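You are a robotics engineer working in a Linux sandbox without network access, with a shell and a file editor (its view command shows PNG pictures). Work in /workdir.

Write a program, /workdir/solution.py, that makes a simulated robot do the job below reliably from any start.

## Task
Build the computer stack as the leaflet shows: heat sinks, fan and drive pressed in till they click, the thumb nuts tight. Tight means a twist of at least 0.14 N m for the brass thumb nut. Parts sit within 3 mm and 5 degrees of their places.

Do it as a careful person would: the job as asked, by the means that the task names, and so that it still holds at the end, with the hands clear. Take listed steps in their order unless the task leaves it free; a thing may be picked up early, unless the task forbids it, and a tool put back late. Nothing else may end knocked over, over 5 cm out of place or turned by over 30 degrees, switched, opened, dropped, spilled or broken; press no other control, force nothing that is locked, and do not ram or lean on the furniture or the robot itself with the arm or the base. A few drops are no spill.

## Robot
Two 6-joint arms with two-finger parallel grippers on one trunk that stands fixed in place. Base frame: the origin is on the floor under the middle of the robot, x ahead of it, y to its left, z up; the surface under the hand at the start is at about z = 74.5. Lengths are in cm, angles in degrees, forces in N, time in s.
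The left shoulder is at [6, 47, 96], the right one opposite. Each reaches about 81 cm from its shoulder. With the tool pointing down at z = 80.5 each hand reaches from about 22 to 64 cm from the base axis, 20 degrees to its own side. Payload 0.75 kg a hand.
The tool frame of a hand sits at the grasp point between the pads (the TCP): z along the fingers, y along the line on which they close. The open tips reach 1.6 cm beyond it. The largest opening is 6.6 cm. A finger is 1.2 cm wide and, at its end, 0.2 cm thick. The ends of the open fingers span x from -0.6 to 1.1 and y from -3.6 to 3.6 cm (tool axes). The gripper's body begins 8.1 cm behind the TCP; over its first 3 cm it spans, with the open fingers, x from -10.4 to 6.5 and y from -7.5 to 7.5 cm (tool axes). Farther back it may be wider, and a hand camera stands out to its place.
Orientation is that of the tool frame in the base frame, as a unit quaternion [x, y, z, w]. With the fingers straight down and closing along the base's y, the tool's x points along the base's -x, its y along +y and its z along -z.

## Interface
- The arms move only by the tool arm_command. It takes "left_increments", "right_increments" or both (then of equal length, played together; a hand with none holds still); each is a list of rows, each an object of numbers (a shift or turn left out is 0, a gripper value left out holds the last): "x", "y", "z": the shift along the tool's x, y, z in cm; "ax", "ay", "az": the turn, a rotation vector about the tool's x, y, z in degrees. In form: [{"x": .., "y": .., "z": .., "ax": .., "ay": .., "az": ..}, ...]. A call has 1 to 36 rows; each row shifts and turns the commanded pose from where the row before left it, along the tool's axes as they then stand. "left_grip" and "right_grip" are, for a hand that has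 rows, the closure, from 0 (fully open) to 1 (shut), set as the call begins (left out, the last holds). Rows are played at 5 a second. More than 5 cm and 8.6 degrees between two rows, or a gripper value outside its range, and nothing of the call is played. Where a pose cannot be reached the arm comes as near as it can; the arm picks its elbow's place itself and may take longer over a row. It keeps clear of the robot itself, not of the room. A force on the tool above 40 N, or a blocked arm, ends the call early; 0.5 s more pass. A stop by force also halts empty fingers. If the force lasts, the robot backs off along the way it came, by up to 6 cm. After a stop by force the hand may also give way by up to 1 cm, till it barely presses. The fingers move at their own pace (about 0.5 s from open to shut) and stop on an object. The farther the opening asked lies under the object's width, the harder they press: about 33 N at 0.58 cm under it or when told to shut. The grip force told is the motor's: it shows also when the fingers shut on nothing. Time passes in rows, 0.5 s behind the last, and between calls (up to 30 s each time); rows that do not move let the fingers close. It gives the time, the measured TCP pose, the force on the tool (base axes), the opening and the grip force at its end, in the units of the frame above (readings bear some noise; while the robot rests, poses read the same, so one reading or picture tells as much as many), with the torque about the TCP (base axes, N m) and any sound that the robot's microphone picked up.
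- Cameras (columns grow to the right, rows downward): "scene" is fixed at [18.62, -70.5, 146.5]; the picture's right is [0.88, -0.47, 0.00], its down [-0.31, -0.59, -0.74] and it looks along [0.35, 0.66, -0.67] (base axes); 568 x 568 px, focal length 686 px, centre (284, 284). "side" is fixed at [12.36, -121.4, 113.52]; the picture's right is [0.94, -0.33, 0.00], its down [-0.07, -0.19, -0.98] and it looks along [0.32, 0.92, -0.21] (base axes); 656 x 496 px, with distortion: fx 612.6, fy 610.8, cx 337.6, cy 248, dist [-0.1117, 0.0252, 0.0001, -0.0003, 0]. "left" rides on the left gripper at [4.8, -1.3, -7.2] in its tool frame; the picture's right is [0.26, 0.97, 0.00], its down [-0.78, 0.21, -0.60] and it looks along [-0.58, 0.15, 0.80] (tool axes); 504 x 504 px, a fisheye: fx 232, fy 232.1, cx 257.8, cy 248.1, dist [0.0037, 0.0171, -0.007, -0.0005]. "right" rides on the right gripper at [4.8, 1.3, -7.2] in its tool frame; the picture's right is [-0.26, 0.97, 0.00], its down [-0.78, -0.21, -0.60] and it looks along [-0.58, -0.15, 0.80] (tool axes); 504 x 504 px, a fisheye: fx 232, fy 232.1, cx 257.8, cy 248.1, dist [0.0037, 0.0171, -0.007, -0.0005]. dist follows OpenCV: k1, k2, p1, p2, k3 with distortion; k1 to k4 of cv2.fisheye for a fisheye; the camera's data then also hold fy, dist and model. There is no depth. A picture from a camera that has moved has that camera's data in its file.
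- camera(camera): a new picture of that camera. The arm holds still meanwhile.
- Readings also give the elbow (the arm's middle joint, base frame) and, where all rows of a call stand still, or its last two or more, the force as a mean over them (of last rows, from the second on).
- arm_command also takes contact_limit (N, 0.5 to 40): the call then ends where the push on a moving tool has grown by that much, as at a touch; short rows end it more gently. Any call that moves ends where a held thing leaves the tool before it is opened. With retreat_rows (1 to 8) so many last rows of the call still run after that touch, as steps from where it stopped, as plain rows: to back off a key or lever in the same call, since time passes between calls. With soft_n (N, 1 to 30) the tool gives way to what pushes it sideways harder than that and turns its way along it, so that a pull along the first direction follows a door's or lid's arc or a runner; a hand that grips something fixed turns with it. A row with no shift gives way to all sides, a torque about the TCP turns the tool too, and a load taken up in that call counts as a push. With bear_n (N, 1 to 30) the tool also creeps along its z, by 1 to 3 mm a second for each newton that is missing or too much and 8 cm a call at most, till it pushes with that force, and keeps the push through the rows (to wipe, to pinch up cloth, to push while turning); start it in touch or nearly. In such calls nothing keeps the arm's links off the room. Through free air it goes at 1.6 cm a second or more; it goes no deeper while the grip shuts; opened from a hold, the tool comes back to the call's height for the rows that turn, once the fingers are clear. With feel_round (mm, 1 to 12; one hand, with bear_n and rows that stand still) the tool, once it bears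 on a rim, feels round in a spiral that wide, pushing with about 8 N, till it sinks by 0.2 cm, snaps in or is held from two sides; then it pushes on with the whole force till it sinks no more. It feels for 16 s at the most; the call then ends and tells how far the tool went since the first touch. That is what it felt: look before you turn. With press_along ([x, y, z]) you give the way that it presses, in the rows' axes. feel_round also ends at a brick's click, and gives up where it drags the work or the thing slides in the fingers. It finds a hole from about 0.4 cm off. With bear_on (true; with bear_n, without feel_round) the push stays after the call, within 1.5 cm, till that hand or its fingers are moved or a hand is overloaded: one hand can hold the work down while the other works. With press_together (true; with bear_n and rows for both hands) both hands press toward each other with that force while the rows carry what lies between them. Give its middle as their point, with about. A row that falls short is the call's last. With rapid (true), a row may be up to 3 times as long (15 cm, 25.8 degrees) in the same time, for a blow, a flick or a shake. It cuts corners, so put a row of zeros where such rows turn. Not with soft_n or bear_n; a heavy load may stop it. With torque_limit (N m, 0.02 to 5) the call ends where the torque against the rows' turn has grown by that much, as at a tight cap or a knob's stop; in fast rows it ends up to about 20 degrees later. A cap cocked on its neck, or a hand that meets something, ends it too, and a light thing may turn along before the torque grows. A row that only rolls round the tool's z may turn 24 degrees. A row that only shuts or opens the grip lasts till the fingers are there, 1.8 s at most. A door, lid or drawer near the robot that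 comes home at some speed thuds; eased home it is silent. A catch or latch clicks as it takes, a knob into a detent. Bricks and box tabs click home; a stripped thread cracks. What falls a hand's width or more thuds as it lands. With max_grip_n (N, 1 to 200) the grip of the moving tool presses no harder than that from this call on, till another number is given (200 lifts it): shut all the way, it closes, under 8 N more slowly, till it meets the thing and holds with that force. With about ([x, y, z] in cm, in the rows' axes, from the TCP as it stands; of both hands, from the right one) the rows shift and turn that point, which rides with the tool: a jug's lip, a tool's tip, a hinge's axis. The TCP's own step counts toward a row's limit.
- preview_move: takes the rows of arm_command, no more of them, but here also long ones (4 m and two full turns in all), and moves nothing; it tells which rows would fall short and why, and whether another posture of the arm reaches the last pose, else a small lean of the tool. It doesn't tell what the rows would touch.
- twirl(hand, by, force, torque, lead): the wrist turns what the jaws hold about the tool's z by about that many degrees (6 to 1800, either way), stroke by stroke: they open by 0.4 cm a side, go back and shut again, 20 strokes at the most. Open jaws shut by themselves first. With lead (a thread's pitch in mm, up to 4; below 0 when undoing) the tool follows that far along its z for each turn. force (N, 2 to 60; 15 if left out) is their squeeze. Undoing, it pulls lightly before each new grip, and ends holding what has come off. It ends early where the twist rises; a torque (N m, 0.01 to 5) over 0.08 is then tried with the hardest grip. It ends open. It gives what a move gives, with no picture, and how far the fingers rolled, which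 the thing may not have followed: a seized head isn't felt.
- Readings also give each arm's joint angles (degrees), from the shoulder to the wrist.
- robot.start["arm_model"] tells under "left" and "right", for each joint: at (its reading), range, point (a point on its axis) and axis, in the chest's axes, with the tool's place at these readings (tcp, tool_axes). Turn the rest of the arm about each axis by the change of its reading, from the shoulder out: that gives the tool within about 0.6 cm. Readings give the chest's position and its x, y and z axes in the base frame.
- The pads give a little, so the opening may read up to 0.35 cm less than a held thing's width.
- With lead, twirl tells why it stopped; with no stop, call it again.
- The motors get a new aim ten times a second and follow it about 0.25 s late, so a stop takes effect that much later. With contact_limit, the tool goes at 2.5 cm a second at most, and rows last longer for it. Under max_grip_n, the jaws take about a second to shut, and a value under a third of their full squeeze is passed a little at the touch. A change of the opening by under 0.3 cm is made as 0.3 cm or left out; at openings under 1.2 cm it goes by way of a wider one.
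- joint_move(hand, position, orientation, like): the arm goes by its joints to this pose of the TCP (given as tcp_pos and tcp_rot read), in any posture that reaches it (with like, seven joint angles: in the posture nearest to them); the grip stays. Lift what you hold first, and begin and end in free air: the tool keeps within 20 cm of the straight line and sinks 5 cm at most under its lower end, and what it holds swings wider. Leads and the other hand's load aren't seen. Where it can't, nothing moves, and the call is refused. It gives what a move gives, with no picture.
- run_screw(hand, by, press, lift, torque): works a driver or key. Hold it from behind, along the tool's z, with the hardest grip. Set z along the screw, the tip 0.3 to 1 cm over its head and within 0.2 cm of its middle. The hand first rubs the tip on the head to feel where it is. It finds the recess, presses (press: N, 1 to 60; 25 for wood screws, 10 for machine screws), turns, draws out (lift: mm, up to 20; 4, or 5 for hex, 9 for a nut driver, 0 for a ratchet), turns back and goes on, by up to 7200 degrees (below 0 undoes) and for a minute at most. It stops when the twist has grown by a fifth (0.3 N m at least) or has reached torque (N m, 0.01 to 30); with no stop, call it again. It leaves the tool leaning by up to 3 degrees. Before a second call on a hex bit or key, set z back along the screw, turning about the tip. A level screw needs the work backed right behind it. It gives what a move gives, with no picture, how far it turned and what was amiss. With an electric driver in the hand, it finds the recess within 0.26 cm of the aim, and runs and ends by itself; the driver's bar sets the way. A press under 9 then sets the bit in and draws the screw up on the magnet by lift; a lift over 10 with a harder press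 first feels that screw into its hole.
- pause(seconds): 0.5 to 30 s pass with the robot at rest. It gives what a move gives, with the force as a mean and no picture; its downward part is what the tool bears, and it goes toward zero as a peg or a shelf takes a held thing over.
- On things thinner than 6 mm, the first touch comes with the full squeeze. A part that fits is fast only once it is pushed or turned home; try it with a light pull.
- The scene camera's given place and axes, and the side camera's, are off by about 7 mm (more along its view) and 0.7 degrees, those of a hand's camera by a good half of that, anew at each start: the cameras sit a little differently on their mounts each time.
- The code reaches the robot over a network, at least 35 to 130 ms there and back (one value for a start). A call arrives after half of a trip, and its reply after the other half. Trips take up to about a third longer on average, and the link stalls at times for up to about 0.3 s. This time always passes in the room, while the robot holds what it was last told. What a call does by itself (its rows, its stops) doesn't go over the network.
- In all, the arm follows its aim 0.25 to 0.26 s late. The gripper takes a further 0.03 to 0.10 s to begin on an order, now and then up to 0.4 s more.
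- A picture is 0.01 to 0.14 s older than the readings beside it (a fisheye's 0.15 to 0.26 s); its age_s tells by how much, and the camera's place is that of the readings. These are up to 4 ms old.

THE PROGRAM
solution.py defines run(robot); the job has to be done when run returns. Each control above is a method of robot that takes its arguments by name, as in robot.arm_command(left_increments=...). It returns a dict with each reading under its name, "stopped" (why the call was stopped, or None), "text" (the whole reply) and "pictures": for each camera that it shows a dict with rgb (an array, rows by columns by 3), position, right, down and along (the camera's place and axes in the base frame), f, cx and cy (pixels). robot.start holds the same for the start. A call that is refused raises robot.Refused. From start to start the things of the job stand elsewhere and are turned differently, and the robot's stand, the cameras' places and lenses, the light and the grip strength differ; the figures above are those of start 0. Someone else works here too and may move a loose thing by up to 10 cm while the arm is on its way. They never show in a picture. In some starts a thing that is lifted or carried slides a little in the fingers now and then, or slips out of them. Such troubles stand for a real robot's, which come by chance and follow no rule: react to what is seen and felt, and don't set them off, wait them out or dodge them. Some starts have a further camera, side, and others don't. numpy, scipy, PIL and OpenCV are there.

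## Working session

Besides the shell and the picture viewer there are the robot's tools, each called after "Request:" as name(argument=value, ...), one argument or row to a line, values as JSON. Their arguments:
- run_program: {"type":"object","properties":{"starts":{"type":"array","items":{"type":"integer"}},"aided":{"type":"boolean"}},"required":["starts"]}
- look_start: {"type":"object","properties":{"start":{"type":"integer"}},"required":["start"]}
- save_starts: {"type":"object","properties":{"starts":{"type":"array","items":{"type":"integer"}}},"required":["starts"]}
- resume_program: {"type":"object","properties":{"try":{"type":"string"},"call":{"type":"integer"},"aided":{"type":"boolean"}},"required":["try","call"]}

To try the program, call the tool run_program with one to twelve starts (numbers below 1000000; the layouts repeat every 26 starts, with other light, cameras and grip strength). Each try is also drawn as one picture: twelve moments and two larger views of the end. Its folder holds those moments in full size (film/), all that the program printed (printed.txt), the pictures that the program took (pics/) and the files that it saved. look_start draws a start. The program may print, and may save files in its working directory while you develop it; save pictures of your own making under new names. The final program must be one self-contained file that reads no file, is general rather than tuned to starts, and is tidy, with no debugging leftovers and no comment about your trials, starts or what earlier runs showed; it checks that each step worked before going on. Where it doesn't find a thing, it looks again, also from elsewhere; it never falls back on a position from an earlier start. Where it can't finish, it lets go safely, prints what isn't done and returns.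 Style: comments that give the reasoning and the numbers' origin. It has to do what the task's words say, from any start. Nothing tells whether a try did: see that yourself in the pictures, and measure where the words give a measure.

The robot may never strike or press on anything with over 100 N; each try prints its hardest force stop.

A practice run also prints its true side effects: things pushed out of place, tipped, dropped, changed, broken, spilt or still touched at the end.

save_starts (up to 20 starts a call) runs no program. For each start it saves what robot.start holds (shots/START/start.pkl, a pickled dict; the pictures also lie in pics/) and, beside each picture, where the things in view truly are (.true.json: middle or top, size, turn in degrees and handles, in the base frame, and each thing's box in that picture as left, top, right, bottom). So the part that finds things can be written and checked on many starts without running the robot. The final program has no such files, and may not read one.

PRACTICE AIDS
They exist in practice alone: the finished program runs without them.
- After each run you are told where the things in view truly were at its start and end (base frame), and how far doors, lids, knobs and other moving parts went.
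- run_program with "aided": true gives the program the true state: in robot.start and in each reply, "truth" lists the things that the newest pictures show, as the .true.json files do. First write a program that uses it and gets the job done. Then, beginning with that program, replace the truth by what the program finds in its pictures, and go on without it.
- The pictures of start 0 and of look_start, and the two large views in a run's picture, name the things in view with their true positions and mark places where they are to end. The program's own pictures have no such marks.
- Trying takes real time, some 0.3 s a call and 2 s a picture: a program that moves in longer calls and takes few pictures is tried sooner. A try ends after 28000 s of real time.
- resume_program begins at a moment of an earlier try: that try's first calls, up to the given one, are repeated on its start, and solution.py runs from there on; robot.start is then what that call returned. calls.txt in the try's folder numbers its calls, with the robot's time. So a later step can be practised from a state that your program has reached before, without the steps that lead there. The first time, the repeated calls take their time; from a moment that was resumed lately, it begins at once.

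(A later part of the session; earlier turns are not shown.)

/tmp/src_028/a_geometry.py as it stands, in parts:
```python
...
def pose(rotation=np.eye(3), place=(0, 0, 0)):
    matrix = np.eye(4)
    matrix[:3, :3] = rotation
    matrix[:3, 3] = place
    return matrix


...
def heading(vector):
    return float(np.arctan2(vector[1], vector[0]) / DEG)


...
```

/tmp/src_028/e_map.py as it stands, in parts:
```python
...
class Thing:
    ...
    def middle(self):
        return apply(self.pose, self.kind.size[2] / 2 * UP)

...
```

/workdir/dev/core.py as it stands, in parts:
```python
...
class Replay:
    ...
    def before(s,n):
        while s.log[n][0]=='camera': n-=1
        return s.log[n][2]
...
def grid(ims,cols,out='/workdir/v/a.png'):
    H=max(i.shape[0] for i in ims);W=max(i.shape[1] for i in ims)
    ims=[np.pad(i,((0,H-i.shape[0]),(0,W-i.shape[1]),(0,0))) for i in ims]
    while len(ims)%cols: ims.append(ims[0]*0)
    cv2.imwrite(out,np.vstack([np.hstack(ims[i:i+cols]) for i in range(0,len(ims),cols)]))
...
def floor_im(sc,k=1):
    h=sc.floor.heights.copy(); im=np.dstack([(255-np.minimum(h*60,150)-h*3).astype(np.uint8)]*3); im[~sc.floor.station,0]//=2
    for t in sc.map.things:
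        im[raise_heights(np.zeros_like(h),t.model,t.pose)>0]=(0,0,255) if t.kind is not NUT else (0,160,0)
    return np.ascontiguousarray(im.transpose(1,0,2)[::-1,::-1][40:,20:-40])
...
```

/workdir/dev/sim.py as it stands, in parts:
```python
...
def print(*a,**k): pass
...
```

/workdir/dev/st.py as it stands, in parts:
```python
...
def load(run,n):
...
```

```bash
cd /workdir && cat src/f_finder.py; cat dev/st.py dev/harness.py dev/ed.py
```

```text
# ---------------------------------------------------------------------------
# Finding things that are not on the map yet
# ---------------------------------------------------------------------------

RACK = 1.2   # the height on which the long boards wait


def disc(radius):
    size = 2 * max(round(radius), 1) + 1
    return cv2.getStructuringElement(cv2.MORPH_ELLIPSE, (size, size))


def grown(mask, radius):
    return cv2.dilate(mask.astype(np.uint8), disc(radius)) > 0


def closed(mask, radius):
    return cv2.morphologyEx(mask.astype(np.uint8), cv2.MORPH_CLOSE, disc(radius)) > 0


def opened(mask, radius):
    return cv2.morphologyEx(mask.astype(np.uint8), cv2.MORPH_OPEN, disc(radius)) > 0


def fill_hull(image, pixels, value=1):
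    hull = cv2.convexHull(np.clip(pixels, -5000, 5000).astype(np.float32))
    cv2.fillConvexPoly(image, np.rint(hull * 16).astype(np.int32), value, shift=4)
    return image


class Overhead:
    """A view redrawn as a camera in its place would see it looking straight down.

    Columns run along the base's x and rows along its y. The pixels are sorted
    into classes by their colour relative to the grey table's.
    """

    HALF, FOCAL = 300, 210.0   # to 55 degrees from the vertical, about as fine as the fisheye

    def __init__(self, view, floor=None):
        self.view, self.camera = view, view.camera
        self.eye = self.camera[:3, 3]
        self.scale = self.FOCAL / (self.eye[2] - TABLE)
        grid = np.indices((2 * self.HALF,) * 2, np.float32)[::-1].transpose(1, 2, 0)
        rays = np.dstack([grid - self.HALF, np.full(grid.shape[:2], -self.FOCAL, np.float32)])
        source = view.picture.project(rays @ self.camera[:3, :3].astype(np.float32))
        self.free = view.picture.is_free(source)
        ground = self.places(grid, 0)
        rgb = view.picture.colours(source).clip(1, 255)
        if view.arm.tint is None:
            # The middle of the table's near side, where the first picture is taken.
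            middle = np.abs(ground[..., :2] - (36, 5)).max(-1) < 12
            view.arm.tint = np.median(rgb[self.free & middle], 0)
        hue, saturation, value = cv2.split(cv2.cvtColor(rgb / view.arm.tint, cv2.COLOR_RGB2HSV))
        self.hue = wrap(hue)
        self.grey = self.free & (saturation < 0.13)
        # The white leaflet, which stands beyond x = 56, mustn't set the measure of brightness.
        table = self.grey & (ground[..., 0] < 56)
        self.value = value = value / np.median(value[table | ~table.any()])
        # Shadows are wide and soft, so darkness is judged against a median over 14 cm.
        coarse = (np.where(self.free, value, 1)[::5, ::5].clip(0, 1.1) * 200).astype(np.uint8)
        around = cv2.resize(cv2.medianBlur(coarse, min(2 * int(1.4 * self.scale) + 1, 61)),
                            value.shape) / 200
        coloured = self.free & (saturation > 0.27) & (saturation * value > 0.12)
        self.classes = {name: coloured & (self.hue > low) & (self.hue <= high)
                        for name, low, high in (("warm", 12, 72), ("red", -18, 12),
                                                ("blue", -170, -125), ("purple", -110, -35))}
        self.classes["dark"] = self.free & (value < 0.62 * around) & ~coloured
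        if floor:
            # It is also dark beyond the table's edge.
            self.classes["dark"] &= at_cells(floor.top, ground)
        self.slope = np.dstack([cv2.Sobel(np.log(value + 0.15), -1, *order, scale=1 / 8)
                                for order in ((1, 0), (0, 1))]) * opened(self.free, 2)[..., None]
        self.steepness = np.linalg.norm(self.slope, axis=-1)
        self.classes["striped"] = self._striped() & ~coloured
        self.bare = self._bare()

    def pixels(self, points):
        below = np.maximum(self.eye[2] - points[..., 2:], 1)
        return self.HALF + self.FOCAL * (points[..., :2] - self.eye[:2]) / below

    def places(self, pixels, height):
        """Where the pixels' rays meet a level above the table."""
        flat = (pixels - self.HALF) / self.FOCAL * (self.eye[2] - TABLE - height) + self.eye[:2]
        return np.concatenate([flat, np.full_like(flat[..., :1], TABLE + height)], -1)

    def _striped(self):
        """Fields of parallel lines, such as the panel's slots."""
        x, y = (self.slope / (self.steepness[..., None] + 0.02)).transpose(2, 0, 1)
        xx, xy, yy = (cv2.GaussianBlur(product, (0, 0), 0.35 * self.scale)
                      for product in (x * x, x * y, y * y))
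        aligned = np.hypot(xx - yy, 2 * xy)
        return opened((aligned > 0.6 * (xx + yy)) & (aligned > 0.2), 1.1 * self.scale)

    def _bare(self):
        """Large even areas of the table's colour.

        The white peg plate is too bright for it, or in a shadow, brighter than the table beside it.
        """
        even = self.grey & (cv2.blur(self.steepness, (3, 3)) < 0.035)
        _, labels, stats, _ = cv2.connectedComponentsWithStats(opened(even, 1).astype(np.uint8))
        sizes, bare = stats[1:, cv2.CC_STAT_AREA], np.zeros_like(even)
        square = np.ones((int(3 * self.scale),) * 2, np.uint8)
        for label in 1 + np.argsort(-sizes)[:np.count_nonzero(sizes > 40 * self.scale ** 2)]:
            area = labels == label
            inner, outer = (mask & (cv2.dilate(other.astype(np.uint8), square) > 0)
                            for mask, other in ((area, bare), (bare, area)))
            stands_out = inner.any() and outer.any() and (
                np.median(self.value[inner]) > 1.14 * np.median(self.value[outer]))
            if 0.5 < np.median(self.value[area]) < 1.2 and not stands_out:
                bare |= area
        return bare

    def silhouette(self, model, where):
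        image = np.zeros(self.free.shape, np.uint8)
        for corners in model.corners():
            fill_hull(image, self.pixels(apply(where, corners)))
        return image > 0

    def blobs(self, kind, hidden):
        """The patches of a kind's class, closed over the gaps that fins and sockets leave."""
        gap = 0.6 if kind in (MAIN, ADDON) else 0.25
        mask = opened(closed(self.classes[kind.colour] & ~hidden, gap * self.scale), 1)
        count, labels, stats, _ = cv2.connectedComponentsWithStats(mask.astype(np.uint8))
        return [Blob(self, labels == label) for label in range(1, count)
                if stats[label, cv2.CC_STAT_AREA] > 0.8 * self.scale ** 2]


class Blob:
    """A patch of one class in an overhead view."""

    def __init__(self, overhead, mask):
        self.overhead, self.mask = overhead, mask
        self.pixels = cv2.findNonZero(mask.astype(np.uint8))[:, 0].astype(np.float32)
        self.hue = np.median(overhead.hue[mask])
        self.hull = cv2.convexHull(self.pixels)[:, 0]
        self.area = cv2.contourArea(self.hull) / overhead.scale ** 2

    def rectangle(self, height):
        """The middle, heading, length and width of the rectangle round it on a level."""
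        flat = self.overhead.places(self.hull, height)[:, :2].astype(np.float32)
        middle, sides, angle = cv2.minAreaRect(flat)
        return (np.r_[middle, TABLE + height], angle + 90 * (sides[1] > sides[0]),
                max(sides), min(sides))

    def overlap(self, model, where, visible):
        """Shared over joint area of its hull and a model's visible silhouette."""
        shape = self.overhead.silhouette(model, where)
        own = fill_hull(np.zeros(shape.shape, np.uint8), self.hull) > 0
        if np.count_nonzero(shape & visible) < 0.7 * np.count_nonzero(shape):
            return 0.0
        return np.count_nonzero(shape & own & visible) / np.count_nonzero((shape | own) & visible)


def frame_guesses(blob):
    """The orange stripe is 13.2 x 0.7 cm; the plate lies to either side of it."""
    middle, yaw, long, wide = blob.rectangle(PLATE_TOP)
    if not (8 < long < 16 and wide < 3):
        return []
    # Brass studs may widen the blob, but most of its pixels are the stripe's.
    along = pose(about_z(yaw), middle)
    across = apply(inverse(along), blob.overhead.places(blob.pixels, PLATE_TOP))[:, 1]
    return [along @ pose(about_z(flip), (0, np.median(across), 0)) @ shift(0, 3.645, -PLATE_TOP)
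            for flip in (0, 180)]


def board_guesses(kind, blob):
    """The purple board shows whole, the panel by its field of slots (7.3 x 3.3 cm)."""
    middle, yaw, long, wide = blob.rectangle(RACK)
    longs, wides = ((9, 15), (4.5, 8)) if kind is ADDON else ((5, 14), (2.2, 7.5))
    if not (longs[0] < long < longs[1] and wides[0] < wide < wides[1]):
        return []
    return [pose(about_z(yaw + flip), middle) for flip in range(0, kind.period, 180)]


def main_guesses(blob, tilt):
    """The main board may lean on something, and may form one blob with a dark neighbour."""
    level = max(0.6, 3.3 * np.sin(tilt * DEG))
    middle, yaw, long, wide = blob.rectangle(level + 0.3)
    if not (6.5 < long < 16 and 3.8 < wide < 12):
        return []
    return [pose(about_z(yaw + spin) @ turn(about_z(way) @ (tilt * DEG, 0, 0)), middle - 0.3 * UP)
            for spin in range(0, 360, 18) for way in range(0, 360, 45 if tilt else 360)]


def part_guesses(kind, blob, visible, lying):
    """The resting pose whose silhouette covers the blob best, if it does so well."""
    width, depth, height = kind.size
    if not 0.5 * width * depth < blob.area < 1.4 * (width + 0.3) * (depth + 1.5 * height):
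        return []
    rests = [(about_z(yaw), height / 2) for yaw in range(0, max(kind.period, 1), 10)]
    if lying:
        rests = [(about_z(yaw) @ turn((0, np.pi / 2, 0)), width / 2) for yaw in range(0, 180, 15)]
    moments = cv2.moments(blob.hull)
    centre = np.array([moments["m10"], moments["m01"]]) / moments["m00"]
    guesses = [pose(rotation, blob.overhead.places(centre, level)) @ shift(z=-height / 2)
               for rotation, level in rests]
    overlaps = np.array([blob.overlap(kind.model, guess, visible) for guess in guesses])
    return [guesses[overlaps.argmax()]] if overlaps.max() > 0.55 else []


def best_fit(overhead, model, guesses, doubt):
    """The best fit from among some guesses, or None."""
    to_camera = inverse(overhead.camera)
    fits = [Fit(overhead.view.picture, model, to_camera @ guess, in_own_axes(doubt, guess))
            for guess in guesses]
    if len(fits) > 6:
        fits = sorted(fits, key=lambda fit: -fit.candidates(1)[0][0])[:6]
    return max((fit.search() for fit in fits), key=lambda fit: fit.merit, default=None)


def recognise(kind, model, blob, visible):
    """The best fit of a kind to a blob, or None."""
    if not kind.hues[0] <= blob.hue <= kind.hues[1]:
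        return None
    if kind is FRAME:
        rounds, doubt = [frame_guesses(blob)], spread([1.0, 0.3, 0.5], [3, 3, 2])
    elif kind is MAIN:
        rounds, doubt = [main_guesses(blob, tilt) for tilt in (0, 15, 30)], spread(0.6, [6, 6, 4])
    elif kind in BOARDS:
        rounds, doubt = [board_guesses(kind, blob)], spread([0.8, 0.4, 0.6], [3, 3, 4])
    else:
        rounds = (part_guesses(kind, blob, visible, lying)
                  for lying in range(1 + (not kind.period)))
        doubt = spread(0.25, [2.5, 2.5, 7])
    # The likelier poses come first, and a later one has to fit clearly better.
    best = None
    for guesses in rounds:
        fit = best_fit(blob.overhead, model, guesses, doubt)
        if fit and (best is None or fit.support > best.support + 0.1):
            best = fit
        if best and best.support > 0.62:
            break
    return best
# restores the job's state of a logged run offline: job,R=load(run,n); job.view(n)
exec(open('/workdir/dev/core.py').read())
def NOTE(tag,*a):
    if tag in SHOW: print(tag,*['sup %.2f exp %.0f sur %.0f'%(x.support,x.expected,x.surprise) if isinstance(x,Fit) else x for x in a])
SHOW=set()
def load(run,n):
    R=Replay(run); job=Job(R); R.link=job.link; R.arms={a.hand:a for a in job.arms}
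    S=pickle.load(open(f'/workdir/runs/{run}/states.pkl','rb')); st=pickle.loads(S[max(k for k in S if k<=n)]); sc=job.scene
    for a,d in zip(job.arms,st['arms']): a.__dict__.update(d)
    K={k.name:k for k in KINDS}
    for nm,p,o,m,b in st['things']:
        t=Thing(K[nm],sc.models[K[nm]],p,o); t.misses,t.setbacks=m,b; sc.map.things.append(t)
    sc.map.covariance=st['cov']; sc.floor=Floor.__new__(Floor); sc.floor.__dict__.update(st['floor']); sc.set_built(st['built'])
    return job,R
# development harness: solution.py execs this; src is snapshotted at the start of each try
exec(open('/workdir/dev/core.py').read())
sys.path.insert(0,'/workdir/dev'); from rec import Rec
import traceback,resource
os.makedirs('fits',exist_ok=True)
_log=open('notes.txt','w'); _S=dict(n=0,t=0,pic=-1,truth=None,job=None)
def _f(x):
    if isinstance(x,Fit): return 'sup %.2f exp %.0f sur %.0f'%(x.support,x.expected,x.surprise)
    if isinstance(x,float) or isinstance(x,np.floating): return '%.2f'%x
    if isinstance(x,list) and x and isinstance(x[0],Fit): return '(%.2f %.2f)'%(x[0].support,x[1].support)
    if isinstance(x,np.ndarray) and x.shape==(6,): return str(x[:3])+str((x[3:]/DEG).round(1))
    return str(x)
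def NOTE(tag,*a):
    if tag=='call':
        r=a[1]; _S['t']=r['time']; extra=[l for l in r['text'].split('\n') if not l.startswith(('left','right','chest','time','truth'))]
        if not(extra or r['stopped']): return
        a=(a[0],r['stopped'],' | '.join(extra)[:400])
    rec=_S['rec']; n=len(rec.log)-1
    if tag=='joints':
        pickle.dump((n,)+a,_jl); _jl.flush(); return
    if tag=='audit':
        if a[1]==len(STEPS) and globals().get('AUDIT'): audit(a[0])
        return
    if tag=='step':
        _states[n]=snapshot(a[0]); pickle.dump(_states,open('states.pkl','wb')); a=a[1:]
    if tag in('load','check') or (tag=='track' and (not a[2] or (a[0]=='frame' and a[1].pose[2,3]<24))):
        try: cv2.imwrite(f'fits/{n:04d}_{tag}_{a[0].replace(" ","")}.jpg',label(draw([a[1]],300,gain=1.3),f'{n} {tag} {a[0][:7]} {a[1].support:.2f}'))
        except Exception as e: pass
    if tag=='check': a=a+(a[1].twist,)
    line=f"{n} t{_S['t']:.0f} {tag} "+' '.join(_f(x) for x in a)
    _log.write(line+'\n'); _log.flush()
_states={}; _jl=open('joints.pkl','wb')
def audit(job):
    arm=job.builder
    def curve(n,d):
        out=[]; j0=arm.reading('joint angles')[-1]
        for k in range(n):
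            arm.command=arm.command@pose(about_z(d)); arm._play([{'az':d},{'x':0.},{'x':0.}])
            out.append((j0-arm.reading('joint angles')[-1],arm.reading('wrist_torque')[2]))
            if abs(out[-1][1])>.4: break
        return ' '.join('%.1f:%.2f'%o for o in out)
    for i in range(15,19):
        frame=job.find(FRAME); nut=apply(frame.pose,STEPS[i][1])
        wound=arm.posture(pose(DOWN,nut+(0.55+TIP)*UP)); wound[5]=ROLL_RANGE*DEG; tool=arm.forward(wound)[0]
        job.travel(arm,at_height(tool,CLEAR),2.9); job.go(arm,shift(z=1.0)@tool,step=1.,learn=.6)
        nut=job.centre_on(nut,.3); NOTE('AUD free',curve(3,1.5)); arm.grip(0)
        NOTE('AUD fwd' if i%2 else 'AUD back',curve(14,1.5 if i%2 else -1.0),arm.opening)
        job.release(arm,2.9,CLEAR-arm.tool[2,3]); job.scene.map.loosen(frame,NUDGE); arm.grip(6.6); job.check_seat(i)
def snapshot(job):
    sc=job.scene
    return pickle.dumps(dict(arms=[{k:getattr(a,k) for k in('offsets','mount','command','bias','tint')} for a in job.arms],
        things=[(t.kind.name,t.pose,t.on_table,t.misses,t.setbacks) for t in sc.map.things],cov=sc.map.covariance,floor=sc.floor.__dict__,
        built=sc.built,hints={k.name:v for k,v in job.hints.items()},active=job.active and job.active.hand,rounds=job.rounds))
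def restore(rec,state=True):
    job=Job(rec); job.link.readings=rec.now
    if not state: return job
    S=pickle.load(open(f'/workdir/runs/{RESUME[0]}/states.pkl','rb')); st=pickle.loads(S[max(k for k in S if k<=RESUME[1]+1)]); sc=job.scene
    for a,d in zip(job.arms,st['arms']): a.__dict__.update(d)
    K={k.name:k for k in KINDS}
    for n,p,o,m,b in st['things']:
        t=Thing(K[n],sc.models[K[n]],p,o); t.misses,t.setbacks=m,b; sc.map.things.append(t)
    sc.map.covariance=st['cov']; sc.floor=Floor.__new__(Floor); sc.floor.__dict__.update(st['floor'])
    sc.set_built(st['built']); job.hints={K[k]:v for k,v in st['hints'].items()}
    job.active={a.hand:a for a in job.arms}.get(st['active']); job.rounds=st['rounds']
    return job
_run=run
def run(robot):
    rec=_S['rec']=Rec(robot)
    if 'RESUME' in globals():
        old=pickle.load(open(f'/workdir/runs/{RESUME[0]}/log.pkl','rb'))[0][2]
        for p in old['pictures'].values(): p['rgb']=cv2.imdecode(p['rgb'],1)[...,::-1]
        rec.now=robot.start; rec.start=old; rec.log=[('start',{},old)]+[('skip',{},{})]*RESUME[1]
    t0=time.time(); c0=time.process_time()
    try: (globals().get('experiment') or _run)(rec)
    except Exception: traceback.print_exc(file=sys.stdout)
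    print('calls',len(rec.log),'sim %.0f real %.0f cpu %.0f mem %d'%(_S['t'],time.time()-t0,time.process_time()-c0,resource.getrusage(0).ru_maxrss//1024))
    rec.save()
def edit(name, *pairs):
    p=f'/workdir/src/{name}.py'; s=open(p).read()
    for a,b in pairs:
        assert s.count(a)==1,(name,a,s.count(a)); s=s.replace(a,b)
    open(p,'w').write(s)
def between(name,a,b,new):
    p=f'/workdir/src/{name}.py'; s=open(p).read(); i=s.index(a); j=s.index(b,i) if b else len(s)
    open(p,'w').write(s[:i]+new+s[j:])
```

```bash
cd /workdir && cp -r src /tmp/src_029 && grep -E "prepare|pulled|trouble|step|grasp|rest" runs/029_start60/notes.txt | head -70 | cut -c1-200
```

```text
32 t49 step 0
32 t49 prepare (array([-5.87,  3.82,  0.  ]), np.float64(199.74764531615006)) ['long spacer', 'long spacer'] False 12.06
35 t88 grasp left long spacer [45.76 13.59 75.99] 0.00 0.10
43 t97 rest left long spacer [34.  16.  74.5] 0.03
49 t106 prepare (array([-5.87,  3.82,  0.  ]), np.float64(193.86847135072696)) ['long spacer'] False 12.07
51 t118 grasp left long spacer [44.58  1.15 76.  ] 6.83 8.09
59 t128 rest left long spacer [31.   2.5 74.5] 0.01
65 t137 prepare (array([-5.87,  3.82,  0.  ]), np.float64(188.21410862267487)) [] False 12.11
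76 t163 pulled [-6.1   3.72 -0.02] [-0.02 -0.22  0.  ][-0.  -0.   1.7]
76 t163 prepare (array([-3.23, -6.21,  0.  ]), np.float64(238.20611385900605)) ['main board', 'small heat sink', 'small heat sink'] False 6.45
78 t176 grasp left main board [39.84  8.17 76.18] 1.04 16.93
86 t190 rest left main board [64.  28.  74.5] 24.79
92 t199 prepare (array([-3.23, -6.21,  0.  ]), np.float64(223.67279121271227)) ['small heat sink', 'small heat sink'] False 6.48
95 t218 grasp right small heat sink [45.86 -5.12 75.21] 6.52 0.05
103 t228 rest right small heat sink [29.5 -3.5 74.5] 0.56
109 t236 prepare (array([-3.22, -6.22,  0.  ]), np.float64(214.73870085923735)) [] False 6.46
121 t271 pulled [-3.47 -4.85  0.05] [ 0.18 -0.6   0.  ][-0.   0.   4.1]
121 t271 prepare (array([3.33, 6.16, 0.  ]), np.float64(184.97321741762545)) [] False 7.53
132 t297 pulled [ 2.54  4.66 -0.02] [-0.12 -0.48  0.  ][-0.  -0.  -4.1]
132 t297 prepare (array([-3.24, -6.2 ,  0.  ]), np.float64(214.69175525497423)) [] False 6.09
143 t322 pulled [-2.88 -4.76  0.03] [ 0.12 -0.36  0.  ][-0. -0.  3.]
143 t322 prepare (array([4.15, 5.64, 0.  ]), np.float64(189.97703929466678)) [] False 7.68
154 t347 pulled [ 2.44  3.9  -0.03] [-0.05 -0.29  0.  ][ 0.  -0.   3.1]
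154 t347 prepare (array([-3.31, -6.17,  0.  ]), np.float64(211.0558613296476)) [] False 6.48
165 t372 pulled [-2.82 -4.25  0.  ] [ 0.26 -0.27  0.  ][-0.   0.   2.2]
165 t372 prepare (array([1.56, 6.82, 0.  ]), np.float64(194.11083175409996)) [] False 7.85
176 t394 pulled [ 0.88  5.91 -0.01] [-0.1  -0.05  0.  ][-0.  -0.  -1.5]
176 t394 prepare (array([-3.34, -6.15,  0.  ]), np.float64(217.21603913435297)) [] False 6.92
187 t421 pulled [-3.75 -4.3   0.03] [ 0.21 -0.46  0.  ][0. 0. 4.]
187 t421 prepare (array([2.55, 6.52, 0.  ]), np.float64(186.3252414304729)) [] False 7.62
198 t445 pulled [ 2.06  5.68 -0.03] [-0.27 -0.58  0.  ][-0.  -0.  -6.4]
198 t445 prepare (array([-3.3 , -6.17,  0.  ]), np.float64(210.51112679241496)) [] False 5.70
209 t471 pulled [-2.11 -3.96  0.01] [0.09 0.15 0.  ][-0.  -0.  -3.4]
209 t471 prepare (array([2.39, 6.58, 0.  ]), np.float64(186.10291267401612)) [] False 7.20
220 t496 pulled [ 2.07  5.55 -0.05] [-0.29 -0.05  0.  ][-0.  -0.  -1.2]
220 t496 prepare (array([-3.98, -5.76,  0.  ]), np.float64(208.17691019522047)) [] False 6.66
231 t521 pulled [-3.7  -4.74  0.04] [ 0.32 -0.65  0.  ][-0.   0.   6.2]
231 t521 prepare (array([2.4 , 6.58, 0.  ]), np.float64(186.2221029714184)) [] False 7.61
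242 t546 pulled [ 1.43  4.82 -0.  ] [-0.28 -0.7   0.  ][-0.  -0.  -7.4]
242 t546 prepare (array([-3.27, -6.19,  0.  ]), np.float64(206.042434374924)) [] False 5.57
253 t570 pulled [-3.96 -4.21 -0.01] [ 0.27 -0.68  0.  ][-0.   0.   6.5]
253 t570 prepare (array([4.95, 4.95, 0.  ]), np.float64(176.07083933355545)) [] False 6.09
264 t594 pulled [4.51 4.43 0.02] [-0.13 -0.36  0.  ][0.  0.  4.1]
264 t594 prepare (array([-3.18, -6.24,  0.  ]), np.float64(205.86035951889568)) [] False 5.82
275 t615 pulled [-2.85 -5.46  0.04] [ 0.16 -0.27  0.  ][-0.   0.   3.2]
277 t623 grasp left main board [64.37 28.02 75.36] 4.46 23.97
298 t650 step 1
298 t650 prepare (array([1.51, 6.84, 0.  ]), np.float64(192.00092135800003)) [] False 7.96
309 t677 pulled [0.47 5.4  0.01] [-0.23 -0.69  0.  ][-0.  -0.  -6.6]
309 t677 prepare (array([-3.36, -6.14,  0.  ]), np.float64(209.90437636195546)) [] False 5.94
320 t700 pulled [-2.39 -4.45  0.03] [-0.13  0.07  0.  ][-0.  -0.  -1.3]
320 t700 prepare (array([2.48, 6.55, 0.  ]), np.float64(189.7081213261264)) [] False 7.67
331 t723 pulled [ 1.51  4.87 -0.  ] [0.22 0.58 0.  ][-0.   0.   6.1]
331 t723 prepare (array([-4.92, -4.98,  0.  ]), np.float64(213.49191514282785)) [] False 8.27
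342 t749 pulled [-3.61 -3.95  0.02] [0.08 0.23 0.  ][-0. -0. -4.]
342 t749 prepare (array([3.36, 6.14, 0.  ]), np.float64(193.69304951876586)) [] False 8.77
353 t775 pulled [ 2.29  4.69 -0.01] [-0.17  1.33 -0.  ][ -0.   -0.  -13.6]
353 t775 prepare (array([1.93, 6.73, 0.  ]), np.float64(208.61782956883306)) [] False 7.17
364 t809 pulled [ 0.49  4.93 -0.02] [-0.08 -0.44 -0.  ][-0.  -0.   1.9]
364 t809 prepare (array([-2.95, -6.35,  0.  ]), np.float64(281.98601102962294)) [] False 7.19
375 t836 pulled [-1.98 -5.19  0.03] [-0.04 -0.09  0.  ][-0.  -0.   1.5]
375 t836 prepare (array([-4.2, -5.6,  0. ]), np.float64(204.23889928121068)) ['large heat sink'] False 5.73
377 t849 grasp left large heat sink [36.96 -0.   75.3 ] 0.00 0.28
385 t859 rest left large heat sink [29.5 19.  74.5] 1.30
391 t868 prepare (array([-10.66,   7.44,   0.  ]), np.float64(76.31193913156287)) ['drive', 'thumb nut', 'drive', 'thumb nut'] False 5.73
393 t879 grasp left drive [40.9  13.97 75.09] 0.00 0.10
401 t889 rest left drive [29.5 31.  74.5] 2.20
407 t897 prepare (array([-10.66,   7.44,   0.  ]), np.float64(69.16895081417097)) ['thumb nut', 'thumb nut'] False 5.71
409 t910 grasp left thumb nut [33.22  9.23 75.08] 0.00 0.02
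417 t918 rest left thumb nut [28.   8.5 74.5] 2.78
```

```bash
cd /workdir && cat dev/core.py | head -80; cat dev/sim.py; cat src/b_picture.py | sed -n 150,383p
```

```text
# loads the src modules into one namespace for offline work
import os
os.environ['OMP_NUM_THREADS']=os.environ['OPENBLAS_NUM_THREADS']='1'
import glob,pickle,sys,json,time
sys.path.insert(0,'/workdir')
for _f in sorted(glob.glob('/workdir/src/*.py')): exec(compile(open(_f).read(),_f,'exec'),globals())
from mont import mont
np.set_printoptions(precision=2,suppress=True,linewidth=200)
def draw(fits,sc=3,box=None,pic=None,gain=1.0):
    pic=pic or fits[0].picture
    S=[f.sighting()[0] for f in fits]
    px=np.vstack([s.pixels for s in S]+[np.zeros((0,2))])
    if box is None:
        if len(px): box=np.r_[px.min(0)-12,px.max(0)+12]
        else: box=[0,0,504,504]
    x0,y0,x1,y1=[int(v) for v in box]
    if sc>20: sc=sc/max(x1-x0,y1-y0)
    M=np.array([[sc,0,-(x0-.5)*sc-.5],[0,sc,-(y0-.5)*sc-.5]])
    rgb=255*(pic.rgb/255)**(1/gain)
    im=cv2.warpAffine(np.ascontiguousarray(rgb[...,::-1]).astype(np.uint8),M,(int((x1-x0)*sc),int((y1-y0)*sc)),flags=cv2.INTER_CUBIC)
    for s in S:
        if len(s.pixels)<1: continue
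        o,st=s.match(1.5)
        for p,a,b in zip(s.pixels@M[:,:2].T+M[:,2],o,st):
            cv2.circle(im,(int(p[0]*8),int(p[1]*8)),8,(0,220,0) if abs(a)<.7 and b>5 else (0,0,255),-1,cv2.LINE_AA,3)
    return im
def label(im,t):
    cv2.putText(im,t,(3,14),0,.45,(0,0,0),3); cv2.putText(im,t,(3,14),0,.45,(0,255,255),1); return im
def tpose(t): return pose(about_z(t['yaw']),[t['centre'][0],t['centre'][1],t['foot_top_z'][0]])
def rpose(r,h): return pose(Rotation.from_quat(r[h+'_tcp_rot']).as_matrix(),r[h+'_tcp_pos'])
MR=np.array([[.2564,.9666,0],[-.7759,.2056,-.5964],[-.5764,.1531,.8027]]).T
def mount0(h):
    R=MR if h=='left' else np.diag([1,-1,1])@MR@np.diag([-1,1,1])
    return pose(Rotation.from_matrix(R).as_matrix(),[4.83,-1.28 if h=='left' else 1.28,-7.25])

from scipy.optimize import least_squares
class Replay:
    """stands in for the robot: gives the logged views lazily"""
    def __init__(s,run):
        s.log=pickle.load(open(f'/workdir/runs/{run}/log.pkl','rb')); s.start=s.log[0][2]
        s.start['pictures']={h:s.shot(p) for h,p in s.start['pictures'].items()}
        s.old=run.startswith('012'); s.link=Link(s); s.arms={h:Arm(s.link,h) for h in('left','right')}
        s.cams=[(n,list(e[2]['pictures'])[0]) for n,e in enumerate(s.log) if e[0]=='camera']
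        for h,a in s.arms.items():
            n=[n for n,c in s.cams if c==h][:1]
            p=s.shot(s.log[n[0]][2]['pictures'][h]) if n and not run.startswith('012') else s.start['pictures'][h]
            f=Fit(Picture(p),finger_model(6.6),inverse(a.mount),spread(.45,.3)).search(); a.mount=inverse(f.pose); a.finger_support=f.support
        s.truth=list({(t['name'],tuple(t['centre'])):t for e in s.log[:33] for t in e[2].get('truth',[])}.values())
        s.high=[n for n,h in s.cams if h in s.arms and s.before(n)[h+'_tcp_pos'][2]>92]
    def shot(s,p): return dict(p,rgb=cv2.imdecode(p['rgb'],1)[...,::-1]) if p['rgb'].ndim<3 else p
    def before(s,n):
        while s.log[n][0]=='camera': n-=1
        return s.log[n][2]
    def view(s,n):
        s.link.readings=s.before(n); (h,p),=s.log[n][2]['pictures'].items()
        v=View(s.arms[h],s.shot(p)); v.truth=s.log[n][2].get('truth'); v.opening=s.arms[h].opening; return v
    def survey(s): return [s.view(n) for n in (s.high[:6] if s.old else s.high[2:13])]
def grid(ims,cols,out='/workdir/v/a.png'):
    H=max(i.shape[0] for i in ims);W=max(i.shape[1] for i in ims)
    ims=[np.pad(i,((0,H-i.shape[0]),(0,W-i.shape[1]),(0,0))) for i in ims]
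    while len(ims)%cols: ims.append(ims[0]*0)
    cv2.imwrite(out,np.vstack([np.hstack(ims[i:i+cols]) for i in range(0,len(ims),cols)]))
NAMES={'stack frame':'frame','vented top panel':'top panel','small fan':'fan','finned drive':'drive'}
def compare(things,truth):
    out=[];used=set();errs=[]
    for t in truth:
        n=NAMES.get(t['name'],t['name']); c=[x for x in things if x.kind.name==n]
        b=min(c,key=lambda x:length(x.middle-t['centre']),default=None)
        if b is None or length((b.middle-t['centre'])[:2])>2: out.append(f"MISSING {n} {t['centre']} tilt {t['tilt']}"); continue
        used.add(b); errs.append(b.middle-t['centre']); tilt=angle_between(b.pose[:3,2],UP)
        dy=wrap(heading(b.pose[:3,0])-t['yaw'],b.kind.period) if b.kind.period else 0
        if abs(dy)>5 or abs(tilt-t['tilt'])>3 or abs(errs[-1][2])>.25: out.append(f"OFF {n} yaw {dy:.0f} tilt {tilt:.0f}/{t['tilt']} dz {errs[-1][2]:.2f}")
    out+=[f"EXTRA {x.kind.name} {x.middle.round(1)}" for x in things if x not in used and x.kind is not NUT]
    return f"nuts {sum(x.kind is NUT for x in things)} maxerr {np.abs(errs).max(0)} "+'; '.join(out)
def floor_im(sc,k=1):
    h=sc.floor.heights.copy(); im=np.dstack([(255-np.minimum(h*60,150)-h*3).astype(np.uint8)]*3); im[~sc.floor.station,0]//=2
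    for t in sc.map.things:
        im[raise_heights(np.zeros_like(h),t.model,t.pose)>0]=(0,0,255) if t.kind is not NUT else (0,160,0)
    return np.ascontiguousarray(im.transpose(1,0,2)[::-1,::-1][40:,20:-40])
TRACE=[]
# kinematic dry run of the planning on saved maps (/tmp/maps)
exec(open('/workdir/dev/core.py').read())
from multiprocessing import Pool
class Dry(Job):
    def __init__(s,name):
        st=pickle.load(open(f'/tmp/maps/{name}.pkl','rb')); r=Replay(name); r.Refused=KeyError
        super().__init__(r); s.out=[]; sc=s.scene; K={k.name:k for k in KINDS}; s.ims=[]
        for n,p,o,m,b in st['things']: sc.map.add(Thing(K[n],sc.models[K[n]],p,o),spread(.1,1))
        sc.floor=Floor.__new__(Floor); sc.floor.__dict__.update(st['floor'])
        class A(Arm):
            tool=property(lambda a:a.at); opening=property(lambda a:a.w)
        for a in s.arms: a.__class__=A; a.at=pose(DOWN,PARKING[a.hand]); a.w=6.6
    def follow_hints(s): pass
    def survey(s): raise KeyError
    def pick(s,t,keep_out=NOWHERE,place=None):
        g=s.plan_grasp(t,keep_out,place); a=g.arm; a.at,a.w=g.tool,g.width-.15
        a.load=Load(t,inverse(g.tool)@t.pose,a.w); s.scene.map.remove(t); lean=angle_between(g.tool[:3,2],-UP)
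        if g.cost>3 or lean>5: s.out.append(f"{a.hand[0]}{t.kind.name[:2]}{lean:.0f}/{g.cost:.0f}")
        return a
    def set_down(s,a,keep_out=NOWHERE):
        sp=best_resting_place(s.scene,a,keep_out) or best_resting_place(s.scene,a)
        if sp is None: s.out.append('NOROOM'); a.load=None; raise Trouble('no room')
        w=sp.tool@a.load.pose; s.scene.map.add(Thing(a.load.kind,a.load.model,w,True),spread(.1,1)); a.load=None; a.at=sp.tool; s.out[-1:]=[''.join(s.out[-1:])+f'>{sp.cost:.0f}']
    def pull(s,f,p):
        w=p.way*min(1,9/length(p.way)); f.pose=pulled(f.pose,apply(inverse(f.pose)@p.grasp.tool,(PAD_X,0,TIP))[:2],w); s.out.append(f'PULL{length(p.way):.0f}/{p.cost:.0f}')
    def do_step(s,i):
        kind,place,_=STEPS[i]
        if not i: s.ims.append(floor_im(s.scene)); s.prepare(); s.ims.append(floor_im(s.scene)); s.out.append('|')
        if s.scene.all_of(kind):
            s.fetch(kind,place); o=best_seat(s.builder,s.builder.load,s.find(FRAME),place,Obstacles(s.scene)); s.builder.load=None
            if o is None or o.cost>25: s.out.append(f'SEAT{i}:{o and round(o.cost)}')
        else: s.out.append(f'none{i}')
        s.scene.set_built(i+1)
_print=print
def print(*a,**k): pass
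def one(name):
    d=Dry(name); t0=time.time()
    for i in range(len(STEPS)):
        if not d.attempt("",d.do_step,i): d.out.append(f'FAIL{i}'+str([t.middle[:2].round(0) for t in d.scene.all_of(STEPS[i][0])][:1])); d.scene.set_built(i+1)
    _print(name,'%.0fs'%(time.time()-t0),' '.join(d.out),flush=True)
    return label(np.hstack([i[30:,60:] for i in d.ims[:2]]),name)
if __name__=='__main__' and 'NOMAIN' not in globals():
  names=sys.argv[1:] or sorted(os.path.basename(f)[:-4] for f in glob.glob('/tmp/maps/*.pkl'))
  with Pool(2) as p: grid(p.map(one,names,1),3)
    def box(self, half_x, half_y, height, look, corner=0.0, teeth=(0, 0)):
        """A block on the origin with its outline.

        Its upright edges may be rounded, and the edges of its top along x and y may
        be the tips of so many pins or fins, each 0.2 cm wide.
        """
        half, axes = np.array([half_x, half_y, height / 2]), np.eye(3)
        for along, first, second in ((0, 1, 2), (1, 0, 2), (2, 0, 1))[:2 if corner else 3]:
            for a, b in product((axes[first], -axes[first]), (axes[second], -axes[second])):
                count = max(2, round(2 * half[along] / self.step))
                run = np.linspace(-1, 1, count) * (half[along] - corner - 0.1)
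                if b[2] > 0 and teeth[along]:
                    run = np.linspace(run[0], run[-1], teeth[along]).repeat(2)
                self._ridge(run[:, None] * axes[along] + (a + b + UP) * half, a, b, look)
        self.block(0, 0, 0, height, half_x, half_y)

    def tube(self, radius, bore, height, look, top_look, bore_weight=0.7):
        angles = np.arange(24) * np.pi / 12
        outward = np.c_[np.cos(angles), np.sin(angles), np.zeros(24)]
        for z, normal, end in ((0, -UP, look), (height, UP, top_look)):
            self._ridge(outward * radius + z * UP, outward, normal, end)
            self.circle(0, 0, z, bore, DARK, count=14, weight=bore_weight)
        self.rod(0, 0, 0.1, height - 0.1, radius, look, count=round(height / self.step))
        self.drum(0, 0, 0, height, radius)

    def block(self, x, y, low, high, half_x, half_y):
        self.solids = np.vstack([self.solids, [x, y, low, high, half_x, half_y, 0]])

    def drum(self, x, y, low, high, radius):
        self.solids = np.vstack([self.solids, [x, y, low, high, radius, radius, 1]])

    def include(self, other, x=0.0, y=0.0, z=0.0, weight=1.0):
        """Adds another model at an offset; with weight 0 it only hides."""
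        self.solids = np.vstack([self.solids, other.solids + [x, y, z, z, 0, 0, 0]])
        if weight:
            for name in ("points", "ridges", "rods"):
                more = getattr(other, name).copy()
                more[:, :3] += x, y, z
                more[:, -1] *= weight
                setattr(self, name, np.vstack([getattr(self, name), more]))

    def corners(self):
        """For each solid, points whose convex hull it is."""
        square = np.array([(-1, -1), (1, -1), (1, 1), (-1, 1)])
        ring = np.c_[np.cos(np.arange(12) * np.pi / 6), np.sin(np.arange(12) * np.pi / 6)]
        for x, y, low, high, half_x, half_y, is_round in self.solids:
            rim = (ring if is_round else square) * (half_x, half_y) + (x, y)
            yield np.vstack([np.c_[rim, np.full(len(rim), z)] for z in (low, high)])

    def hides(self, points, eye, swell=-0.02):
        """Which points the solids (grown by swell) hide from the eye."""
        if not len(self.solids):
            return np.zeros(len(points), bool)
        x, y, low, high, half_x, half_y, is_round = self.solids.T
        start = points[:, None] - np.c_[x, y, (low + high) / 2]
        way = (eye - points + 1e-9)[:, None]
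        half = np.c_[half_x, half_y, (high - low) / 2] + swell
        first, second = (-half - start) / way, (half - start) / way
        enter = np.minimum(first, second).max(-1)
        leave = np.maximum(first, second).min(-1)
        square = (way[..., :2] ** 2).sum(-1)
        nearest = -(start[..., :2] * way[..., :2]).sum(-1) / square
        room = half[:, 0] ** 2 - (start[..., :2] ** 2).sum(-1) + nearest ** 2 * square
        chord = np.where(room > 0, np.sqrt(np.abs(room) / square), -1)
        enter = np.where(is_round, np.maximum(enter, nearest - chord), enter)
        leave = np.where(is_round, np.minimum(leave, nearest + chord), leave)
        return ((leave > enter) & (leave > 0) & (enter < 1)).any(1)

    def all_edges(self, eye):
        rods = self.rods
        toward = np.c_[eye[:2] - rods[:, :2], np.zeros(len(rods))]
        sine = np.minimum(rods[:, 3:4] / (np.linalg.norm(toward, axis=1)[:, None] + 1e-9), 1)
        outward = unit(toward) * sine + (np.cross(UP, unit(toward)) * rods[:, 4:5]
                                         * np.sqrt(1 - sine ** 2))
        outline = np.c_[rods[:, :3] + outward * rods[:, 3:4], np.tile(UP, (len(rods), 1)),
                        -outward, rods[:, 5:9]]
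        ridges, view = self.ridges, eye - self.ridges[:, :3]
        turning = (view * ridges[:, 6:9]).sum(1) * (view * ridges[:, 9:12]).sum(1) < 0
        return np.vstack([self.points, outline,
                          np.c_[ridges[:, :6], -ridges[:, 6:9] - ridges[:, 9:12],
                                ridges[:, 12:15], ridges[:, 15] * turning]])


class Sighting:
    """The edges of a model that a picture should show at a given pose."""

    def __init__(self, picture, model, in_camera, covers=()):
        edges = model.all_edges(inverse(in_camera)[:3, 3])
        points = apply(in_camera, edges[:, :3])
        pixels = picture.project(points)
        along = picture.project(points + 0.01 * edges[:, 3:6] @ in_camera[:3, :3].T) - pixels
        inward = picture.project(points + 0.01 * edges[:, 6:9] @ in_camera[:3, :3].T) - pixels
        normals = unit(along)[:, ::-1] * (-1, 1)
        normals *= np.where((normals * inward).sum(1) < 0, -1, 1)[:, None]
        shown = ~model.hides(edges[:, :3], inverse(in_camera)[:3, 3])
        # An edge that points at the camera (within 12 degrees) has no usable direction.
        shown &= np.abs((unit(points) * (edges[:, 3:6] @ in_camera[:3, :3].T)).sum(1)) < 0.978
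        self.whole = edges[shown, 12].sum()
        shown &= picture.is_free(pixels) & (edges[:, 12] > 0)
        for other, other_in_camera in covers:
            to_other = inverse(other_in_camera)
            shown &= ~other.hides(apply(to_other, points), to_other[:3, 3], swell=0.1)
        self.picture, self.shown = picture, shown
        self.points, self.pixels, self.normals = points[shown], pixels[shown], normals[shown]
        self.looks, self.weights = edges[shown, 9:12], edges[shown, 12]

    def slopes(self, pivot):
        """How the pixels move with a twist along and about the pivot's axes."""
        arm = self.points - pivot[:3, 3]
        moves = [np.broadcast_to(axis, arm.shape) for axis in pivot[:3, :3].T]
        moves += [np.cross(axis, arm) for axis in pivot[:3, :3].T]
        return np.stack([(self.picture.project(self.points + 1e-4 * move) - self.pixels) / 1e-4
                         for move in moves], -1)

    def match(self, reach):
        """The offset in px to the best edge along each normal, and its step."""
        offsets = np.arange(-reach - 1.5, reach + 1.51, 0.5)
        line = self.pixels[:, None] + offsets[:, None] * self.normals[:, None]
        beside = self.normals[:, None, ::-1] * (-1, 1)
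        profile = sum(self.picture.colours(line + k * beside) for k in (-1, 0, 1)) / 3
        changes, either = profile[:, 4:] - profile[:, :-4], ~self.looks.any(1)
        steps = (changes @ self.looks[..., None])[..., 0]
        steps[either] = 0.4 * np.linalg.norm(changes[either], axis=-1)
        offsets, inner = offsets[3:-3], steps[:, 1:-1]
        peaks = (inner >= steps[:, :-2]) & (inner > steps[:, 2:]) & (inner > 0)
        # A near edge is preferred to a stronger one farther off.
        merit = peaks * np.sqrt(np.abs(inner)) * np.exp(-0.5 * (offsets / reach) ** 2)
        best, each = merit.argmax(1), np.arange(len(merit))
        before, top, after = (steps[each, best + k] for k in range(3))
        fine = 0.25 * (after - before) / np.maximum(2 * top - before - after, 1e-6)
        return offsets[best] + np.clip(fine, -0.5, 0.5), top * (merit[each, best] > 0)

    def scores(self, moves):
        """How well the edges agree with the picture after each of many pixel moves.

        A point scores up to 1 where the colour steps across the edge as it
        should and not along it, so clutter scores little.
        """
        height, width = self.picture.free.shape
        pixels = (self.pixels[:, None] + moves + 0.5).astype(np.int32)
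        index = pixels[..., 1].clip(0, height - 1) * width + pixels[..., 0].clip(0, width - 1)
        total = 0
        for look in set(map(tuple, self.looks)):
            chosen = (self.looks == look).all(1)
            normals = (self.normals[chosen] @ (1, -1j)).astype(np.complex64)
            steps = self.picture.gradient(look).take(index[chosen]) * normals[:, None]
            across = np.abs(steps.real) if not any(look) else steps.real
            total += self.weights[chosen] @ (np.maximum(across, 0.3 * across) / (
                np.sqrt(across ** 2 + 4 * steps.imag ** 2) + 8))
        return total


class Fit:
    """A model's pose in a picture, found from a guess and its uncertainty.

    The doubt is the covariance of a twist in the model's own axes.
    """

    def __init__(self, picture, model, guess, doubt, covers=()):
        self.picture, self.model, self.covers = picture, model, covers
        self.guess, self.doubt, self.prior = squared_up(guess), doubt, np.linalg.inv(doubt)
        self.twist, self.covariance = np.zeros(6), doubt
        self.support = self.found = self.expected = 0.0

    @property
    def pose(self):
        return self.guess @ from_twist(self.twist)

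    def sighting(self):
        sighting = Sighting(self.picture, self.model, self.pose, self.covers)
        return sighting, sighting.slopes(self.guess @ shift(*self.twist[:3]))

    def candidates(self, count):
        """The best scores and twists on a grid, some 2 px fine, over the three widest doubts."""
        sighting, slopes = self.sighting()
        if len(slopes) < 6:
            return [(0.0, self.twist)]
        root = np.linalg.cholesky(self.doubt)
        pixel_moves = (slopes @ root).reshape(-1, 6)
        rates, ways = np.linalg.eigh(pixel_moves.T @ pixel_moves / len(slopes))
        halves = np.minimum(np.rint(2.5 * np.sqrt(rates[3:]) / 2.0), (4, 14, 14)).astype(int)
        grid = np.stack(np.meshgrid(*[np.arange(-half, half + 1) * 2.5 / max(half, 1)
                                      for half in halves], indexing="ij"), -1)
        twists = grid.reshape(-1, 3) @ (root @ ways[:, 3:]).T
        scores = np.concatenate([
            sighting.scores((slopes @ part.T).transpose(0, 2, 1))
            for part in np.array_split(twists, 1 + len(twists) // 1000)]).reshape(grid.shape[:3])
        tops = np.flatnonzero(scores == ndimage.maximum_filter(scores, 3, mode="nearest"))
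        return [(scores.flat[top], twists[top])
                for top in tops[np.argsort(-scores.flat[tops])][:count]]

    def refine(self, reaches=(3, 2, 2, 1.5)):
        for reach in reaches:
            sighting, slopes = self.sighting()
            if len(slopes) < 6:
                self.support = self.found = self.expected = 0.0
                return self
            offsets, steps = sighting.match(reach)
            slopes = np.einsum("nk,nkj->nj", sighting.normals, slopes)
            # Steps of under some 6 grey levels drown in the grain. Neighbouring points
            # share their errors, so each counts as if it were good to 0.7 px only.
            trust = sighting.weights * steps ** 2 / (steps ** 2 + 60)
            change = np.zeros(6)
            for width in (reach, reach / 2, max(reach / 4, 0.5)):
                misses = offsets - slopes @ change
                weights = trust / (1 + (misses / width) ** 2) ** 2 / 0.7 ** 2
                information = (slopes.T * weights) @ slopes + self.prior
                change = np.linalg.solve(
                    information, (slopes.T * weights) @ offsets - self.prior @ self.twist)
            self.twist = self.twist + change
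        self.covariance = np.linalg.inv(information)
        self.expected = sighting.weights.sum()
        self.found = trust @ np.exp(-0.5 * ((offsets - slopes @ change) / 0.6) ** 2)
        self.support = self.found / self.expected
        return self

    @property
    def surprise(self):
        """The squared distance from the guess, in standard deviations."""
        return self.twist @ self.prior @ self.twist

    @property
    def merit(self):
        return self.found - 0.25 * self.expected - 0.5 * self.surprise

    def search(self, count=3):
        """Refines the best grid candidates and keeps the one that fits best."""
        results = []
        for _, twist in self.candidates(count):
            self.twist = twist
            self.refine((4, 3, 2))
            results.append((self.merit, self.twist))
        self.twist = max(results, key=lambda result: result[0])[1]
        return self.refine((2, 1.5))
```

```bash
cd /workdir && python - <<'E'
import pickle
S=pickle.load(open('runs/029_start60/states.pkl','rb')); print(sorted(S))
E
cat > /tmp/d1.py <<'E'
exec(open('/workdir/dev/st.py').read())
ims=[]
for n in (32,298):
    job,R=load('029_start60',n); job.link.readings=R.before(n); sc=job.scene
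    im=floor_im(sc); im=cv2.resize(im,None,fx=2,fy=2,interpolation=cv2.INTER_NEAREST); ims.append(im)
    for t in sc.map.things: print(n,t.kind.name,t.middle.round(1),round(heading(t.pose[:3,0])))
grid(ims,1)
E
python /tmp/d1.py | head -26
```

```text
[32, 298, 528, 566, 587, 609, 648, 701, 727, 773, 802, 826, 865, 904, 944, 969, 1064, 1208, 1318, 1450]
32 top panel [55.  24.5 75.9] 88
32 fan [ 30.3 -13.5  75.1] -3
32 drive [40.8 13.9 75.1] 65
32 large heat sink [36.8  0.1 75.3] 27
32 long spacer [ 49.9 -19.3  76. ] 1
32 long spacer [45.7 13.6 76. ] 0
32 short spacer [29.2 13.5 75.6] 0
32 thumb nut [ 35.7 -20.2  75.1] 0
32 thumb nut [32.1 -7.8 75.1] 0
32 long spacer [44.5  1.2 76. ] 0
32 thumb nut [33.   9.3 75.1] 0
32 frame [53.7  5.5 78.2] -80
32 add-on board [45.8 24.8 76.3] -92
32 long spacer [56.4 -6.8 76. ] -1
32 main board [39.7  8.2 76.3] -86
32 small heat sink [45.7 -5.1 75.2] 15
32 short spacer [ 57.8 -20.1  75.6] 0
32 short spacer [49.9 -9.9 75.6] 0
32 short spacer [ 39.1 -24.2  75.6] 1
32 thumb nut [ 36.3 -29.8  75.1] 0
298 top panel [55.1 24.5 75.9] 88
298 fan [ 30.4 -13.5  75.1] -3
298 drive [40.9 14.  75.1] 66
298 large heat sink [37.   0.  75.3] 27
298 long spacer [ 50.3 -19.7  76. ] 1
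298 short spacer [29.3 13.5 75.6] 0
```

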